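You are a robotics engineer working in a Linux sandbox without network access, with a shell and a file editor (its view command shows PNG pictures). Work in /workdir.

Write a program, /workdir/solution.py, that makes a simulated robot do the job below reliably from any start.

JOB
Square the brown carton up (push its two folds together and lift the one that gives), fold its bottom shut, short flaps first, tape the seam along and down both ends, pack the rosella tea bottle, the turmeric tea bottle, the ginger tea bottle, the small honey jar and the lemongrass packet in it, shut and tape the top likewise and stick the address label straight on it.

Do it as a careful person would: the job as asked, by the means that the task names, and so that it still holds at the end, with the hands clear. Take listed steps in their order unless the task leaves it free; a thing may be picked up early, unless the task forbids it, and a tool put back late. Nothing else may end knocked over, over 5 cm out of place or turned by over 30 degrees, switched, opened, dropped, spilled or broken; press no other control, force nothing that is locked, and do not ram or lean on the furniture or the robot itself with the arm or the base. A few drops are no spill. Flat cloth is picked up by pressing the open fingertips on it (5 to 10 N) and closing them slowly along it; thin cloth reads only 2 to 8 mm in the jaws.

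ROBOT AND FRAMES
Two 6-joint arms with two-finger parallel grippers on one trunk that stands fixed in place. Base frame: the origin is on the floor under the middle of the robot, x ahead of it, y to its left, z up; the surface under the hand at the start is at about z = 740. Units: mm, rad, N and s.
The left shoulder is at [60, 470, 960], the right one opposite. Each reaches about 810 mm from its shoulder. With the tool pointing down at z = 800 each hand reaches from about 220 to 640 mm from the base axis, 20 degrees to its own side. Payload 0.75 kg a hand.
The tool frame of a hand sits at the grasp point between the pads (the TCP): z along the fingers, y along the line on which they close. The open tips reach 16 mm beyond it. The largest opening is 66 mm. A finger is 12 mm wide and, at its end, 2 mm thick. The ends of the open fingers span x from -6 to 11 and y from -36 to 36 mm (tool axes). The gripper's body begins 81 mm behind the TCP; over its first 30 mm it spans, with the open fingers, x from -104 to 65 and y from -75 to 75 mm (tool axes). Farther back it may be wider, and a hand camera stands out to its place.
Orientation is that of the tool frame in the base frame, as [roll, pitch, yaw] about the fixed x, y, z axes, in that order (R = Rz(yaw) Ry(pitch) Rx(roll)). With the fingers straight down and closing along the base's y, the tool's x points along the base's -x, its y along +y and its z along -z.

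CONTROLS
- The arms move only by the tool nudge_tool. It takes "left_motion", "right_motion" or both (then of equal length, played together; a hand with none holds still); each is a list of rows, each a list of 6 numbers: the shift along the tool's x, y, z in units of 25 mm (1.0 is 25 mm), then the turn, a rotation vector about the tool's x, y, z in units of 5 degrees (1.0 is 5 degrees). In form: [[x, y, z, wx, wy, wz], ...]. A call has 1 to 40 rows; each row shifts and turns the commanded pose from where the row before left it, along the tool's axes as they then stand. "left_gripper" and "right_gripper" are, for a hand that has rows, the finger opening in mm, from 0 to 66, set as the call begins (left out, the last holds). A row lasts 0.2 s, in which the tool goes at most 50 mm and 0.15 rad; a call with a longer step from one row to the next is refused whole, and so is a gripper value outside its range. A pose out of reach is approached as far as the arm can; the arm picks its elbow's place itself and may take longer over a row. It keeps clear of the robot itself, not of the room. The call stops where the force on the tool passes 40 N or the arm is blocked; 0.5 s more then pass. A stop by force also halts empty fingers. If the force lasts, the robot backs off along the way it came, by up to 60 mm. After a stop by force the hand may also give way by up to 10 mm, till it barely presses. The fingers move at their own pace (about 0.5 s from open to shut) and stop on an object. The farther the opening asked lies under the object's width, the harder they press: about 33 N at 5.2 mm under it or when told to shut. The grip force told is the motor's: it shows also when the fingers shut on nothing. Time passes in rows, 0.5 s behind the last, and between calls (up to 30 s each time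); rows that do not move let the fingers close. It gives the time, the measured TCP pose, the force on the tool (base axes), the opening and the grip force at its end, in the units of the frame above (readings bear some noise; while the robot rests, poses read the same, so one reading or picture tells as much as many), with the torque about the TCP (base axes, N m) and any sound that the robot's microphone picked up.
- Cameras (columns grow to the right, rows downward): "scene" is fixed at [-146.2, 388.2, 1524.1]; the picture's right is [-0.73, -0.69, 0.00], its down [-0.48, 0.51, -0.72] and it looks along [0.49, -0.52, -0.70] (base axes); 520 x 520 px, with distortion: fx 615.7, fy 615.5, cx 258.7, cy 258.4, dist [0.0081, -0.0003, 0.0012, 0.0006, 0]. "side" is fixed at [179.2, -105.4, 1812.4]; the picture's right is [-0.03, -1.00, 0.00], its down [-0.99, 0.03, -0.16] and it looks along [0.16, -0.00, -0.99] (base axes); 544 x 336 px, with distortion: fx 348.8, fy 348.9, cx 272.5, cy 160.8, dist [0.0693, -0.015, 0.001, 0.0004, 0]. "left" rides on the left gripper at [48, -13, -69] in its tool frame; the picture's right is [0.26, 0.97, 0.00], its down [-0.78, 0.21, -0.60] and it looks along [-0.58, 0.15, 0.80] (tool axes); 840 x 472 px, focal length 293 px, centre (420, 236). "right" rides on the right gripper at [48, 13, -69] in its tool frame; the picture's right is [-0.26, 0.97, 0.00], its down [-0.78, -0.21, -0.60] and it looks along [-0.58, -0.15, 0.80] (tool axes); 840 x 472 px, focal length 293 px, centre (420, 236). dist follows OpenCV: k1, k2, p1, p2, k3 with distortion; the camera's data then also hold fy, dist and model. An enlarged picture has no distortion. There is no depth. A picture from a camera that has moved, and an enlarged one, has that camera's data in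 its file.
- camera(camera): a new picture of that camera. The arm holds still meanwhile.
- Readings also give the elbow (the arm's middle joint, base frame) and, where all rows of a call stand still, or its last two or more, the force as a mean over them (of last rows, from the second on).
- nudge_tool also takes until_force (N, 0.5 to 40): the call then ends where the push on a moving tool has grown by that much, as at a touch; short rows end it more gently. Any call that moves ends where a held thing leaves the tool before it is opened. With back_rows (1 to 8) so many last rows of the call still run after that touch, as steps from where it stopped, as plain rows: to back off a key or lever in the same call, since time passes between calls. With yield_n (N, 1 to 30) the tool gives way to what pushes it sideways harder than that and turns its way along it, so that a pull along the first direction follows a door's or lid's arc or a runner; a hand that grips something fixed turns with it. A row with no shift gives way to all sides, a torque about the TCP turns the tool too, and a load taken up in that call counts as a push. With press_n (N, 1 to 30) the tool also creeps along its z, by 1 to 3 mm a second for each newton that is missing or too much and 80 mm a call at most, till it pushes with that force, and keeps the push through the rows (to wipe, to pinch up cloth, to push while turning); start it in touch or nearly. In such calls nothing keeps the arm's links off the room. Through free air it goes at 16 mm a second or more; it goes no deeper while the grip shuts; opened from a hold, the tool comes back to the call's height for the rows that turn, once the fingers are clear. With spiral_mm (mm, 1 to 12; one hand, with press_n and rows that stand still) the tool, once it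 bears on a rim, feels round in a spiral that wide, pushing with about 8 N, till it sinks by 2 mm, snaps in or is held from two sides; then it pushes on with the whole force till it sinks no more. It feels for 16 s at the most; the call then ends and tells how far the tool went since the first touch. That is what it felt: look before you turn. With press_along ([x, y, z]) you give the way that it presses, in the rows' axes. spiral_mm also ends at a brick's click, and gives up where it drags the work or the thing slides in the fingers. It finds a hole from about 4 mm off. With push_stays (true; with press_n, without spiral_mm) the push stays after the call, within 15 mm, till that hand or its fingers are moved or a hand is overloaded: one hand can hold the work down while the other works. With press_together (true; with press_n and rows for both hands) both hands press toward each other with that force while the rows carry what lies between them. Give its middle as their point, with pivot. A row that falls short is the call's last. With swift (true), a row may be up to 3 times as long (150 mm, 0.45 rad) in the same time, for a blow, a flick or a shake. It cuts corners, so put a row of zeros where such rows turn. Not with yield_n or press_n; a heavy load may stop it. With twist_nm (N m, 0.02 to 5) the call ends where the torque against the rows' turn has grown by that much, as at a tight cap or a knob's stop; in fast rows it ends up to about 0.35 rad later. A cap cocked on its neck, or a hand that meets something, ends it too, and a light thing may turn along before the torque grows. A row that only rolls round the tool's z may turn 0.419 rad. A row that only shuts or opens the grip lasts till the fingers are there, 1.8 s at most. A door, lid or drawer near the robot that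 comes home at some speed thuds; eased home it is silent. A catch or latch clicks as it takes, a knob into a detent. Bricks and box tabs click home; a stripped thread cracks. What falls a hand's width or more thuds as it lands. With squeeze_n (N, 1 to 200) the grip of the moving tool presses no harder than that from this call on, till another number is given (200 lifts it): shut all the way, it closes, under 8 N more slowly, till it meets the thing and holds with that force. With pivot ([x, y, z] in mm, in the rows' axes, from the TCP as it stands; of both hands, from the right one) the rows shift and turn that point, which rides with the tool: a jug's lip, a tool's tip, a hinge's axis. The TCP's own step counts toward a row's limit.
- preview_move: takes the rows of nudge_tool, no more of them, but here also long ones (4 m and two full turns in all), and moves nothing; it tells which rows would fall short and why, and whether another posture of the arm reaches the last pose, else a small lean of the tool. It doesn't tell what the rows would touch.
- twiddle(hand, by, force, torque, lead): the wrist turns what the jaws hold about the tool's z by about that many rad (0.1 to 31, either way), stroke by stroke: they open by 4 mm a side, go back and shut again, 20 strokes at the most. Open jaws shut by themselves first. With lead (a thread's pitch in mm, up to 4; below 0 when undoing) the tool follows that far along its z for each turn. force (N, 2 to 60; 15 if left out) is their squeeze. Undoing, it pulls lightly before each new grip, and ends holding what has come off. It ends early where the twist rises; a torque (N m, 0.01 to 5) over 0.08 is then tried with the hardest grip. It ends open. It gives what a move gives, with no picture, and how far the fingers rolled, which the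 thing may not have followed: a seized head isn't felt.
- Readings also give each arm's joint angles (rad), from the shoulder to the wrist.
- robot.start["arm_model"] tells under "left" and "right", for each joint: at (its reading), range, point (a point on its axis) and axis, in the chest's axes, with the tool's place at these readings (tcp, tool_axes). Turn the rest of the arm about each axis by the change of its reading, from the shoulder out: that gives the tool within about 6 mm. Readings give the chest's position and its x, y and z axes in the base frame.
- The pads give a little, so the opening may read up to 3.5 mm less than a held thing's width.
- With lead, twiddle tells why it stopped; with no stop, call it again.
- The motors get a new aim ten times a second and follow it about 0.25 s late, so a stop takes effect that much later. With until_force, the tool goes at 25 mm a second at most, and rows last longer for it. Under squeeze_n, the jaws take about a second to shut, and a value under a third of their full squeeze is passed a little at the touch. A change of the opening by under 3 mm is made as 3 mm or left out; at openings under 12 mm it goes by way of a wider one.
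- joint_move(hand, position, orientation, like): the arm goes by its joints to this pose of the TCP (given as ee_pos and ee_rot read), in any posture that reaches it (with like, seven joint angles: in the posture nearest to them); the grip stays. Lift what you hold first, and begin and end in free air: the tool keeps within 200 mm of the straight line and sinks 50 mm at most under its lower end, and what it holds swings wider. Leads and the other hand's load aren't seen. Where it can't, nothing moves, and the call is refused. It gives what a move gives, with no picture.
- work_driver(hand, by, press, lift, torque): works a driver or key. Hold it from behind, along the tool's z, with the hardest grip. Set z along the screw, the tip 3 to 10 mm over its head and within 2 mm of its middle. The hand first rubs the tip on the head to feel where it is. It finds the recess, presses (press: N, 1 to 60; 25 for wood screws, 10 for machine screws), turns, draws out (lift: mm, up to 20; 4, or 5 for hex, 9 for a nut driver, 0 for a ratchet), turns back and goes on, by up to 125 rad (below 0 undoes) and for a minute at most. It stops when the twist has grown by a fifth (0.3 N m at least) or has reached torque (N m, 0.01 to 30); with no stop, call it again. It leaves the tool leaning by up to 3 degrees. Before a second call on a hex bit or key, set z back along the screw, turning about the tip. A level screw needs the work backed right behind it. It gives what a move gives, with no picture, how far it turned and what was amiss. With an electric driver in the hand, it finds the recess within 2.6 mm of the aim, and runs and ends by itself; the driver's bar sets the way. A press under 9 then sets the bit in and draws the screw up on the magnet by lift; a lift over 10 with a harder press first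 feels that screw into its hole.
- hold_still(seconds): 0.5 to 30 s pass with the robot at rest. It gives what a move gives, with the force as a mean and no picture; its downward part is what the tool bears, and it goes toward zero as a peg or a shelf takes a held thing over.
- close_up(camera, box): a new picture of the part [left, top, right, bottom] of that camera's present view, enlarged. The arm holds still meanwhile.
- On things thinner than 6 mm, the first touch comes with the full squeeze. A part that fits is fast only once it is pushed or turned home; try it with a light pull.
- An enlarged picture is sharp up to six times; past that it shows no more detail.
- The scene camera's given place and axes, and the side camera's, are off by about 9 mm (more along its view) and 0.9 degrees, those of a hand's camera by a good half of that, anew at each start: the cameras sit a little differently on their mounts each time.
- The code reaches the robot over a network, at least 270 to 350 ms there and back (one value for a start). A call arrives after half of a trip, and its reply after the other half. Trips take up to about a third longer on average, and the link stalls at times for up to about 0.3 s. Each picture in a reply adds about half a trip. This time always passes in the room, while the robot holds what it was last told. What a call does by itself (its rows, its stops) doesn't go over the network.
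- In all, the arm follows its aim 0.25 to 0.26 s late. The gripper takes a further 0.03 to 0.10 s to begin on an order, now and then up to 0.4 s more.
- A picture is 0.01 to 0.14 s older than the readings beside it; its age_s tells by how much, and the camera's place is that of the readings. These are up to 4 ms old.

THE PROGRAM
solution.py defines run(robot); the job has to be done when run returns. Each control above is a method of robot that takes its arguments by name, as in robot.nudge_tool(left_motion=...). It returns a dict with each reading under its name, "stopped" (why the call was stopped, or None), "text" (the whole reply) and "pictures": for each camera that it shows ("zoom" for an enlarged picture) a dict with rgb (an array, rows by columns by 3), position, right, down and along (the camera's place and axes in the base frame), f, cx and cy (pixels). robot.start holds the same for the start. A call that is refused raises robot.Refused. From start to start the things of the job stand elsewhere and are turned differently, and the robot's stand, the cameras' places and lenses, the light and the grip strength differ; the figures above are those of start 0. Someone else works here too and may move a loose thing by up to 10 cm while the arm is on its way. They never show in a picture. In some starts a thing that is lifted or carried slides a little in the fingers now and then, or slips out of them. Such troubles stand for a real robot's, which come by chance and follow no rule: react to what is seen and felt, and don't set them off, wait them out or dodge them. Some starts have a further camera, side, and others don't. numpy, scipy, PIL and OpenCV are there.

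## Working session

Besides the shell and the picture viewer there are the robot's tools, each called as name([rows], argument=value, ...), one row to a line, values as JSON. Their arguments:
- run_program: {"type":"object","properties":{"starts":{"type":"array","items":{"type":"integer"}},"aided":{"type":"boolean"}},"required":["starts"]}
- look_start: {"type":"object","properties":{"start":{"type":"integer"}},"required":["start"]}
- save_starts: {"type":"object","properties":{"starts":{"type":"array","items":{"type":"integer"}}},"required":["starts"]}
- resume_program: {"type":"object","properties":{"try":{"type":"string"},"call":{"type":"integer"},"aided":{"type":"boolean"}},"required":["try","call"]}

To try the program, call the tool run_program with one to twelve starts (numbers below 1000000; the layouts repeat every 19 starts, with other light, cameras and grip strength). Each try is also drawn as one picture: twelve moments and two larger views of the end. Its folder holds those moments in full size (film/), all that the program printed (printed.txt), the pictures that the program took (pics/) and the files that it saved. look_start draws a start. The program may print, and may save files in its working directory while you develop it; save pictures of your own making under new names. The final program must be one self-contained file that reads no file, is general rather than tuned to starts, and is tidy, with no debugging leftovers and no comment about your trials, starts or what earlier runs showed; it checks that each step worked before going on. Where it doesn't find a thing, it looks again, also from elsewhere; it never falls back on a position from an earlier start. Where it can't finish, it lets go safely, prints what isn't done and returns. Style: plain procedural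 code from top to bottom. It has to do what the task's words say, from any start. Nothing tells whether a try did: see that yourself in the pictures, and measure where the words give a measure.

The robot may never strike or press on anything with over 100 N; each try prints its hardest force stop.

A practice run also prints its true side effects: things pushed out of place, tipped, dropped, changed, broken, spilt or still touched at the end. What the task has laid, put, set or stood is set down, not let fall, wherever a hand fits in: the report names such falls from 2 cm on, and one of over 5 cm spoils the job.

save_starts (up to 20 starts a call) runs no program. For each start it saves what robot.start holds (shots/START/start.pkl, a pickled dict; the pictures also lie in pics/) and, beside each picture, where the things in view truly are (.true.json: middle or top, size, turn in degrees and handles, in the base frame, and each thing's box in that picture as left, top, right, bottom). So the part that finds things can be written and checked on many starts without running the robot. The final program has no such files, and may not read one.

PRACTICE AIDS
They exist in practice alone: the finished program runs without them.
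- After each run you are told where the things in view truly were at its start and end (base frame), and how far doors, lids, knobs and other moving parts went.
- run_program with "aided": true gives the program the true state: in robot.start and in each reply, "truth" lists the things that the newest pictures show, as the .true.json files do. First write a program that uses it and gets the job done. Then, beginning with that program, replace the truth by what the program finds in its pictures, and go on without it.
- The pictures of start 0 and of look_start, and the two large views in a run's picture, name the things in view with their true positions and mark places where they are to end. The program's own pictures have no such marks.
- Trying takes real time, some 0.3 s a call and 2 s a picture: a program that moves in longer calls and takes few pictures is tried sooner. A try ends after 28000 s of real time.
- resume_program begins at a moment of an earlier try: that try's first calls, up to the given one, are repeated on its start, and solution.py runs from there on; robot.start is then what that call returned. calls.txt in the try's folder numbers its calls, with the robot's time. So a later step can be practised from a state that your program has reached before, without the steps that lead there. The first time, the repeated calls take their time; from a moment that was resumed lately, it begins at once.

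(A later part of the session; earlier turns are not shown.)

resume_program(try="065_start3", call=190, aided=true)

```text
start 3: the program ran to its end; ended at 882 s after 272 calls; force stops 1, the hardest at 40 N; side effects: none; picture: runs/067_start3/film.png
truly, at the start (base frame, mm): brown carton middle [349.0, -175.0, 742.0], turned -75.0 degrees; rosella tea bottle middle [310.0, 1.0, 795.0], turned 140.0 degrees; brown carton inside top [291.0, -190.0, 818.0], turned -75.0 degrees; turmeric tea bottle middle [402.0, 162.0, 795.0], turned 49.0 degrees; ginger tea bottle middle [344.0, 283.0, 795.0], turned -18.0 degrees; small honey jar middle [407.0, 50.0, 772.0], turned -82.0 degrees; lemongrass packet middle [466.0, 251.0, 770.0], turned 174.0 degrees; address label middle [572.0, 131.0, 815.0], turned -82.0 degrees; brown carton left wall middle [340.0, -141.0, 748.0], turned to 2.0 degrees (shut 90.0, open 0.0); brown carton left top flap middle [436.0, -114.0, 748.0], turned to 0.0 degrees (shut 90.0, open 0.0); brown carton front top flap middle [449.0, -147.0, 742.0], turned to 0.0 degrees (shut 90.0, open 0.0); brown carton back wall middle [389.0, -319.0, 751.0], turned to 178.0 degrees (shut 90.0, open 0.0); brown carton left bottom flap middle [243.0, -167.0, 748.0], turned to 0.0 degrees (shut 90.0, open 0.0); brown carton front bottom flap middle [249.0, -202.0, 742.0], turned to 0.0 degrees (shut 90.0, open 0.0); brown carton back top flap middle [489.0, -292.0, 751.0], turned to 0.0 degrees (shut 90.0, open 0.0); brown carton back bottom flap middle [288.0, -347.0, 751.0], turned to 0.0 degrees (shut 90.0, open 0.0)
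truly, at the end (base frame, mm): brown carton middle [290.0, -144.0, 881.0], turned -9.0 degrees; rosella tea bottle middle [276.0, 89.0, 795.0], turned 140.0 degrees; brown carton inside top [302.0, -68.0, 941.0], turned -9.0 degrees; turmeric tea bottle middle [402.0, 162.0, 795.0], turned 49.0 degrees; ginger tea bottle middle [344.0, 283.0, 795.0], turned -18.0 degrees; small honey jar middle [407.0, 50.0, 772.0], turned -82.0 degrees; lemongrass packet middle [466.0, 251.0, 770.0], turned 174.0 degrees; address label middle [572.0, 131.0, 815.0], turned -82.0 degrees; brown carton right bottom flap middle [378.0, -79.0, 937.0], turned to 99.0 degrees (shut 90.0, open 0.0); brown carton front bottom flap middle [294.0, -115.0, 972.0], turned to 49.4 degrees (shut 90.0, open 0.0); brown carton right wall middle [415.0, -86.0, 881.0], turned to 87.4 degrees (shut 90.0, open 0.0); brown carton back bottom flap middle [315.0, -23.0, 969.0], turned to 53.7 degrees (shut 90.0, open 0.0); brown carton left bottom flap middle [232.0, -58.0, 938.0], turned to 97.7 degrees (shut 90.0, open 0.0); brown carton back wall middle [320.0, 7.0, 881.0], turned to 92.6 degrees (shut 90.0, open 0.0); brown carton right top flap middle [416.0, -87.0, 781.0], turned to -0.5 degrees (shut 90.0, open 0.0); brown carton front top flap middle [289.0, -145.0, 778.0], turned to -0.5 degrees (shut 90.0, open 0.0)
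truly, parts that move: brown carton left wall turns from 90 (shut) to 0 (open) degrees: 2 at the start, 2 to 87.9 on the way, 87.4 at the end; brown carton left top flap turns from 90 (shut) to 0 (open) degrees: 0 at the start, 0 to 0 on the way, 0 at the end; brown carton front top flap turns from 90 (shut) to 0 (open) degrees: 0 at the start, -0.5 to 1.5 on the way, -0.5 at the end; brown carton back wall turns from 90 (shut) to 0 (open) degrees: 178 at the start, 92.1 to 178 on the way, 92.6 at the end; brown carton left bottom flap turns from 90 (shut) to 0 (open) degrees: 0 at the start, 0 to 166.9 on the way, 97.7 at the end; brown carton front bottom flap turns from 90 (shut) to 0 (open) degrees: 0 at the start, -13.3 to 90.5 on the way, 49.4 at the end; brown carton back top flap turns from 90 (shut) to 0 (open) degrees: 0 at the start, 0 to 16.2 on the way, 8.9 at the end; brown carton back bottom flap turns from 90 (shut) to 0 (open) degrees: 0 at the start, -15.9 to 91 on the way, 53.7 at the end
```

```bash
cd /workdir/dev && ./log | cut -c1-200 | awk '/^ C=/{printf "%s\n",$0;next}{printf "\n%s",$0}' | grep -v '^$' | sed -E 's/ t=[0-9]+//; s/F=\[[^]]*\] //g; s/g=0.0//g' | cut -c1-210
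```

```text
## /workdir/runs/067_start3
fold 0 behind [1. 0.] #198 |l [205 -125 1006] e=[-1 0 -2]  |r [470 -244 1011] e=[0 -1 1]  C=[310 -223 881] -21.7/90 lw=80 rw=80
fold 0 behind [2. 1.] #199 |l [223 -133 1007] e=[-2 0 -1]  |r [451 -236 1011] e=[1 -1 1]  C=[310 -223 881] -21.7/90 lw=80 rw=80
fold 20 behind [10. 6.] #200 |l [232 -145 1005] e=[-14 -3 -1]  |r [434 -231 1009] e=[4 -5 2]  C=[310 -227 881] -20.7/90 lb=13 lw=80 rb=12 rw=80
fold 45 behind [11. 6.] #201 |l [246 -155 994] e=[-19 -5 0]  |r [418 -224 997] e=[5 -6 1]  C=[309 -229 881] -20.7/90 bb=-5 fb=-5 lb=36 lw=79 rb=36 rw=79
fold 90 behind [21. 19.] #202 |l [260 -165 980] e=[-22 -9 21]  |r [407 -221 978] e=[8 -9 19]  C=[311 -234 881] -20.7/90 bb=-16 fb=-13 lb=62 lw=81 rb=65 rw=81
TROUBLE a move was stopped (stopped in row 5 (right hand): the force on the tool passed its limit at 40 N (the readings are from after the stop); the commanded pose is now the measured one)
carton 0.53 #220 (343,-159,69) shear -5 flaps [-4 -1 36 38] | off [1.6 2.2 0.5] yaw -0.5 th 83 [-7.6, -1.5, 32.5, 38.0]
fold 0 behind [1. 0.] #228 |l [194 -133 1007] e=[-2 -1 -1]  |r [463 -244 1011] e=[0 -1 1]  C=[306 -229 881] -20.7/90 bb=-8 lb=32 lw=83 rb=38 rw=83
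fold 0 behind [1. 2.] #229 |l [215 -139 1007] e=[-1 1 -1]  |r [445 -237 1010] e=[1 -2 0]  C=[306 -229 881] -20.7/90 bb=-8 lb=32 lw=83 rb=38 rw=83
fold 20 behind [-7. -4.] #230 |l [245 -144 1002] e=[8 4 -3]  |r [420 -224 1008] e=[-3 3 0]  C=[306 -229 881] -20.7/90 bb=-8 lb=32 lw=83 rb=38 rw=83
fold 45 behind [-2. -3.] #231 |l [258 -153 993] e=[2 2 -2]  |r [403 -218 995] e=[-2 2 -1]  C=[309 -232 881] -19.7/90 bb=-8 fb=-4 lb=48 lw=83 rb=50 rw=83
fold 90 behind [18. 12.] #232 |l [269 -163 977] e=[-4 -2 18]  |r [395 -220 972] e=[4 -7 12]  C=[311 -239 881] -19.7/90 bb=-15 fb=-9 lb=70 lw=84 rb=76 rw=84
fold 125 behind [-4. -3.] #233 |l [263 -158 927] e=[-2 0 -4]  |r [401 -216 929] e=[2 -2 -2]  C=[316 -237 881] -19.7/90 bb=-7 lb=137 lw=88 rb=126 rw=88
fold 60 behind [1. 1.] #234 |l [264 -157 985] e=[0 1 1]  |r [397 -217 987] e=[-1 -1 2]  C=[315 -236 881] -19.7/90 bb=-7 lb=72 lw=87 rb=65 rw=87
carton 0.57 #247 (347,-165,71) shear -3 flaps [-6 0 72 68] | off [1.4 0.8 0.5] yaw 0.3 th 87 [-7.2, -0.9, 72.2, 65.2]
peaks [161.6 167.3]
crease 40 #253 |r [274 -92 959] e=[6 16 38] g=40.3 C=[322 -217 881] -19.7/91 bb=-7 bt=16 lb=93 lw=88 rb=65
crease 33 #255 |r [272 -91 958] e=[7 16 38] g=32.9 C=[323 -217 881] -19.7/91 bb=-7 bt=16 lb=94 lw=88 rb=65
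crease 25 #257 |r [266 -89 959] e=[5 17 38] g=25.5 C=[322 -216 883] -19.7/91 bb=-7 bt=16 lb=96 lw=88 rb=65
crease 17 #259 |r [265 -89 959] e=[8 16 38] g=18.1 C=[324 -217 881] -19.7/91 bb=-7 bt=16 lb=96 lw=88 rb=65
crease 25 #261 |r [266 -89 958] e=[5 17 38] g=24.8 C=[322 -216 883] -19.7/91 bb=-7 bt=16 lb=96 lw=88 rb=65
crease 33 #263 |r [266 -89 958] e=[1 18 37] g=32.9 C=[319 -215 884] -18.7/91 bb=-7 bt=16 lb=96 lw=88 rb=65
crease 40 #265 |r [270 -90 958] e=[1 18 37] g=41.1 C=[319 -215 885] -18.7/91 bb=-7 bt=16 lb=95 lw=88 rb=65
crease 48 #267 |r [274 -92 958] e=[2 18 37] g=48.1 C=[320 -215 884] -18.7/91 bb=-7 bt=16 lb=95 lw=88 rb=65
crease 39 #274 |r [447 -171 920] e=[2 0 0] g=40.0 C=[324 -229 881] -17.7/90 bb=-7 bt=6 lb=72 rb=138 rw=87
crease 31 #276 |r [447 -171 918] e=[-2 1 -3] g=30.3 C=[321 -230 881] -16.7/90 bb=-7 bt=6 lb=72 rb=148 rw=87
crease 22 #278 |r [450 -172 917] e=[-3 2 -3] g=20.4 C=[319 -231 882] -15.7/90 bb=-7 bt=6 lb=72 rb=158 rw=87
crease 13 #280 |r [456 -176 917] e=[-1 -1 -4] g=12.9 C=[321 -234 881] -15.7/90 bb=-7 bt=6 lb=72 rb=167 rw=87
crease 22 #282 |r [451 -175 916] e=[-2 -1 -5] g=22.6 C=[321 -235 881] -15.7/90 bb=-7 bt=5 lb=72 rb=157 rw=87
crease 31 #284 |r [447 -174 917] e=[-2 -1 -4] g=30.7 C=[321 -235 881] -15.7/90 bb=-7 bt=5 lb=72 rb=148 rw=87
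crease 39 #286 |r [443 -171 916] e=[-2 0 -4] g=39.6 C=[321 -235 881] -15.7/90 bb=-7 bt=5 lb=72 rb=141 rw=87
crease 48 #288 |r [439 -170 917] e=[-2 0 -4] g=47.7 C=[321 -235 881] -15.7/90 bb=-7 bt=5 lb=72 rb=135 rw=87
carton 0.56 #299 (347,-160,73) shear -1 flaps [-5 0 74 120] | off [0.9 2.3 0.5] yaw -0.9 th 87 [-7.1, -0.9, 71.8, 118.5]
peaks [171. 167.3]
crease 41 #304 |r [266 -109 917] e=[1 -2 -4] g=41.8 C=[321 -235 881] -15.7/90 bb=-7 bt=5 lb=139 lw=87 rb=96
crease 34 #306 |r [263 -108 917] e=[1 -1 -4] g=32.6 C=[321 -235 881] -15.7/90 bb=-7 bt=5 lb=147 lw=87 rb=96
crease 27 #308 |r [258 -107 917] e=[0 -1 -4] g=25.5 C=[321 -235 881] -15.7/90 bb=-7 bt=5 lb=153 lw=87 rb=96
crease 20 #310 |r [255 -107 917] e=[1 -2 -4] g=18.5 C=[322 -235 881] -15.7/90 bb=-7 bt=5 lb=161 lw=87 rb=96
crease 12 #312 |r [252 -105 917] e=[1 -1 -4] g=13.3 C=[321 -234 881] -15.7/90 bb=-7 bt=5 lb=167 lw=87 rb=96
crease 20 #314 |r [253 -105 917] e=[-2 0 -4] g=20.0 C=[319 -234 881] -15.7/90 bb=-7 bt=5 lb=159 lw=87 rb=96
crease 27 #316 |r [256 -107 917] e=[-2 -1 -4] g=27.0 C=[319 -234 881] -15.7/90 bb=-7 bt=5 lb=152 lw=87 rb=96
crease 34 #318 |r [260 -107 918] e=[-1 0 -3] g=34.0 C=[319 -233 881] -15.7/90 bb=-7 bt=5 lb=145 lw=87 rb=96
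crease 41 #320 |r [265 -109 917] e=[0 -1 -3] g=42.2 C=[322 -234 881] -15.7/90 bb=-7 bt=5 lb=141 lw=87 rb=96
crease 48 #322 |r [268 -110 918] e=[-1 -1 -3] g=47.7 C=[322 -234 881] -15.7/90 bb=-7 bt=5 lb=136 lw=87 rb=96
carton 0.54 #333 (347,-156,74) shear -1 flaps [-4 -1 93 97] | off [1.2 4. 0.5] yaw -0.4 th 87 [-7.1, -0.9, 98.0, 96.3]
fold 0 behind [1. 1.] #340 |l [374 -39 1011] e=[-1 1 -1]  |r [310 -273 1013] e=[0 -1 1]  C=[322 -233 881] -15.7/90 bb=-7 lb=98 lw=87 rb=96 rw=87
fold 0 behind [2. 1.] #341 |l [369 -68 1011] e=[3 2 0]  |r [319 -243 1011] e=[0 -1 -1]  C=[322 -231 881] -16.7/90 bb=-4 lb=98 lw=87 rb=96 rw=87
fold 20 behind [9. 3.] #342 |l [372 -83 1008] e=[11 7 -1]  |r [326 -225 1008] e=[1 -4 -2]  C=[323 -223 881] -18.7/90 bb=18 fb=14 lb=98 lw=87 rb=96 rw=87
fold 32 behind [8. 3.] #343 |l [370 -93 1003] e=[12 8 -2]  |r [329 -216 1003] e=[1 -5 -2]  C=[324 -221 881] -19.7/90 bb=31 fb=24 lb=98 lw=87 rb=96 rw=87
fold 45 behind [5. 1.] #344 |l [366 -103 996] e=[11 7 -2]  |r [332 -206 997] e=[2 -4 -1]  C=[324 -222 881] -19.7/90 bb=45 fb=39 lb=98 lw=87 rb=96 rw=87
fold 75 behind [-0. -0.] #345 |l [361 -117 973] e=[10 6 -2]  |r [337 -193 974] e=[3 -5 -1]  C=[323 -223 881] -19.7/90 bb=80 fb=78 lb=98 lw=87 rb=96 rw=87
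fold 90 behind [3. 4.] #346 |l [362 -119 965] e=[11 6 3]  |r [338 -190 966] e=[4 -4 4]  C=[324 -222 881] -19.7/90 bb=90 fb=90 lb=98 lw=87 rb=96 rw=87
fold 45 behind [2. 0.] #347 |l [356 -108 1000] e=[1 1 2]  |r [330 -202 999] e=[0 1 1]  C=[320 -221 881] -19.7/90 bb=49 fb=46 lb=98 lw=87 rb=96 rw=87
carton 0.59 #359 (351,-151,70) shear -3 flaps [47 48 99 97] | off [1.1 -0.2 0.5] yaw -0.0 th 87 [46.5, 46.4, 97.9, 96.3]
gun gripped #368 |r [419 -602 765] e=[0 -1 0] g=21.8
gauge [-0.5 7. 0.1 0.3] 0.52
 gun off: centre [1.5 1.4 -0.8] roller [1.8 2.2 0.1] swivel -0.4
hold #384 |l [313 -138 964] e=[-1 -2 2] g=65.9 C=[320 -221 881] -19.7/90 bb=90 fb=90 lb=98 lw=87 rb=96 rw=87
roll (-125, -58, -5) [-2.2 -127.6 -58.9] 
 gun off: centre [-4.1 1.5 0.6] roller [-3.9 2.4 5.5] swivel -2.0
roll (-125, -58, -5) [1.9 -116. -58.3] 
 gun off: centre [-3.7 -1.7 1.] roller [-3.5 -0.9 7.] swivel -2.4
roll (-125, -4, -5) [3.7 -112.4 -2.8] 
 gun off: centre [-2.8 -3.1 0.8] roller [-2.7 -2.3 7.4] swivel -2.6
roll (-121, 8, -4) [2.3 -110.9 5.8] 
 gun off: centre [-3.4 -3.4 1.4] roller [-3.3 -2.6 9.6] swivel -3.3
roll (-114, 11, -2) [-2.8 -110.6 1.6] rip
 gun off: centre [-3.6 -2.7 1.2] roller [-3.5 -1.9 8.5] swivel -2.9
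roll (-107, 13, -2) [-5.5 -107.6 6.] 
 gun off: centre [-2.7 -3.4 2.4] roller [-2.7 -2.6 11.3] swivel -3.6
roll (-100, 15, -2) [-3.7 -101.6 12.] rip
 gun off: centre [-3.4 -4.8 1.4] roller [-3.3 -4. 8.5] swivel -2.9
roll (-95, 18, -2) [-3.9 -99.3 13.1] 
 gun off: centre [-3. -5.1 1.3] roller [-2.9 -4.3 8.8] swivel -3.1
roll (np.float64(-94.30137317054422), 13, 0) [-10.6 -104.1 -2.] 
 gun off: centre [-3. -5.6 1.6] roller [-2.9 -4.8 9.4] swivel -3.2
roll (-50, 13, 0) [-18. -90. -2.6] rip
 gun off: centre [-1.6 -10.5 2.3] roller [-1.6 -9.6 11.8] swivel -3.8
hold #410 |l [375 -97 946] e=[-4 1 -18]  C=[287 -142 884] -10.7/92 bb=91 fb=49 lb=98 rb=114 rw=87
roll (10, 13, 0) [-14.8 -32.7 -1.6] 
 gun off: centre [-7.9 -7.2 6.8] roller [-9.4 -6.4 29.8] swivel -9.3
roll (90, 13, 52) [-4.7 99.4 -2.2] 
 gun off: centre [-8.4 -8.9 -12.9] roller [-8.5 -8. -23.9] swivel 4.4
roll (112, 13, 52) [-4.6 116.9 0.7] 
 gun off: centre [-9.2 -6.7 -14.2] roller [-9.7 -5.9 -28.8] swivel 5.9
roll (120, 13, 52) [-3.6 124. 1.] 
 gun off: centre [-9.7 -6.9 -14.8] roller [-10.2 -6. -30.4] swivel 6.3
roll (126, 13, 52) [-3.9 129.3 1.5] 
 gun off: centre [-9.8 -6.6 -14.1] roller [-10.4 -5.8 -29.8] swivel 6.4
roll (132, 13, 52) [-3.7 133.3 1.4] 
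 gun off: centre [-9.6 -6.5 -15.3] roller [-10.4 -5.6 -33.] swivel 7.1
roll (128, -17, 54) [1.4 127.1 -15.2] 
 gun off: centre [-14.3 1.8 -24.6] roller [-18.5 2.6 -59.9] swivel 14.4
roll (128, -15, 56) [-4.2 107.5 -7.6] 
 gun off: centre [-13.9 1.3 -23.6] roller [-17.7 2.2 -57.5] swivel 13.8
roll (128, -55, 56) [-6.2 102.4 -39.6] 
 gun off: centre [-14.5 1.6 -27.9] roller [-20.8 2.5 -70.5] swivel 17.5
roll (128, -55, 44) [-6. 99.3 -45.9] 
 gun off: centre [-13.7 2.5 -25.9] roller [-18.5 3.3 -63.3] swivel 15.3
roll (128, -55, 36) [-4.5 100.9 -48.4] 
 gun off: centre [-14.4 2.9 -25.4] roller [-18.9 3.7 -62.1] swivel 15.0
roll (150, -55, 36) [-0.7 149.4 -52.3] 
 gun off: centre [-14.6 1.9 -27.5] roller [-20.5 2.7 -69.] swivel 17.0
gun 0.73 0.61 (481,-547,26)
carton 0.26 #462 (359,-156,81) shear -11 flaps [90 90 90 90] | off [42.6 -84.1 0.5] yaw -0.3 th 87 [53.7, 49.4, 97.7, 99.0]
carton 0.26 #462 (361,-156,81) shear -12 flaps [90 90 90 90] | off [43. -84.2 0.5] yaw -0.2 th 87 [53.7, 49.4, 97.7, 99.0]
carton 0.32 #462 (379,-79,82) shear -4 flaps [90 90 90 90] | off [71.8 -10.5 0.5] yaw 0.4 th 87 [53.7, 49.4, 97.7, 99.0]
CRASH ['raise Trouble("the carton is not seen in the shape that it should have")', '<run_path>.Trouble: the carton is not seen in the shape that it should have'] None
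END 462 880
```

```bash
cd /workdir; ls dev; wc -l dev/*.py | tail -80
```

```text
build.sh
cal.py
cal0.py
cal10.pkl
cal14.pkl
cal19.pkl
cal5.pkl
cals.py
cam.py
chk.py
common.py
dbg.py
dry.py
dry2.py
dryx.py
e1.py
e10.py
e11.py
e12.py
e13.py
e14.py
e15.py
e16.py
e17.py
e18.py
e19.py
e2.py
e20.py
e21.py
e22.py
e23.py
e24.py
e25.py
e26.py
e27.py
e28.py
e29.py
e3.py
e30.py
e31.py
e32.py
e33.py
e34.py
e35.py
e36.py
e37.py
e4.py
e5.py
e6.py
e7.py
e8.py
e9.py
find.py
fit.py
fit2.py
fit3.py
fit4.py
fit5.py
fit6.py
fl.py
gun.py
ids.py
kp.py
lay.py
lb.py
lib.py
lib_old.py
log
mkcal.py
mkid.py
mkres.py
mont.py
off.py
ov.py
pk.py
plat.py
rec.py
res.py
room.py
rv.py
s1.py
s2.py
s3.py
s4.py
see.py
sq.py
st.py
t1.py
t2.py
t3.py
t4.py
t5.py
t6.py
t7.py
t8.py
t9.py
tail.py
tn.py
tour.pkl
tour.py
up.py
vis0.py
    26 dev/e15.py
    12 dev/e16.py
    16 dev/e17.py
     7 dev/e18.py
    24 dev/e19.py
    30 dev/e2.py
    10 dev/e20.py
    24 dev/e21.py
    23 dev/e22.py
    11 dev/e23.py
     4 dev/e24.py
     6 dev/e25.py
    18 dev/e26.py
     5 dev/e27.py
    12 dev/e28.py
    14 dev/e29.py
    65 dev/e3.py
     3 dev/e30.py
    23 dev/e31.py
     8 dev/e32.py
     2 dev/e33.py
     2 dev/e34.py
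     2 dev/e35.py
     2 dev/e36.py
     2 dev/e37.py
    69 dev/e4.py
    64 dev/e5.py
    45 dev/e6.py
    77 dev/e7.py
    41 dev/e8.py
    28 dev/e9.py
   167 dev/find.py
    41 dev/fit.py
    20 dev/fit2.py
    22 dev/fit3.py
    18 dev/fit4.py
    13 dev/fit5.py
    16 dev/fit6.py
    47 dev/fl.py
   105 dev/gun.py
     3 dev/ids.py
    34 dev/kp.py
    29 dev/lay.py
    35 dev/lb.py
   320 dev/lib.py
   287 dev/lib_old.py
    15 dev/mkcal.py
     6 dev/mkid.py
    19 dev/mkres.py
    25 dev/mont.py
    23 dev/off.py
    10 dev/ov.py
    54 dev/pk.py
    11 dev/plat.py
    20 dev/rec.py
     6 dev/res.py
   135 dev/room.py
    17 dev/rv.py
   240 dev/s1.py
   276 dev/s2.py
   141 dev/s3.py
   163 dev/s4.py
   170 dev/see.py
    24 dev/sq.py
    59 dev/st.py
    14 dev/t1.py
    15 dev/t2.py
    12 dev/t3.py
    12 dev/t4.py
    15 dev/t5.py
    18 dev/t6.py
    19 dev/t7.py
    15 dev/t8.py
    12 dev/t9.py
    13 dev/tail.py
    22 dev/tn.py
    48 dev/tour.py
    23 dev/up.py
    24 dev/vis0.py
  4076 total
```

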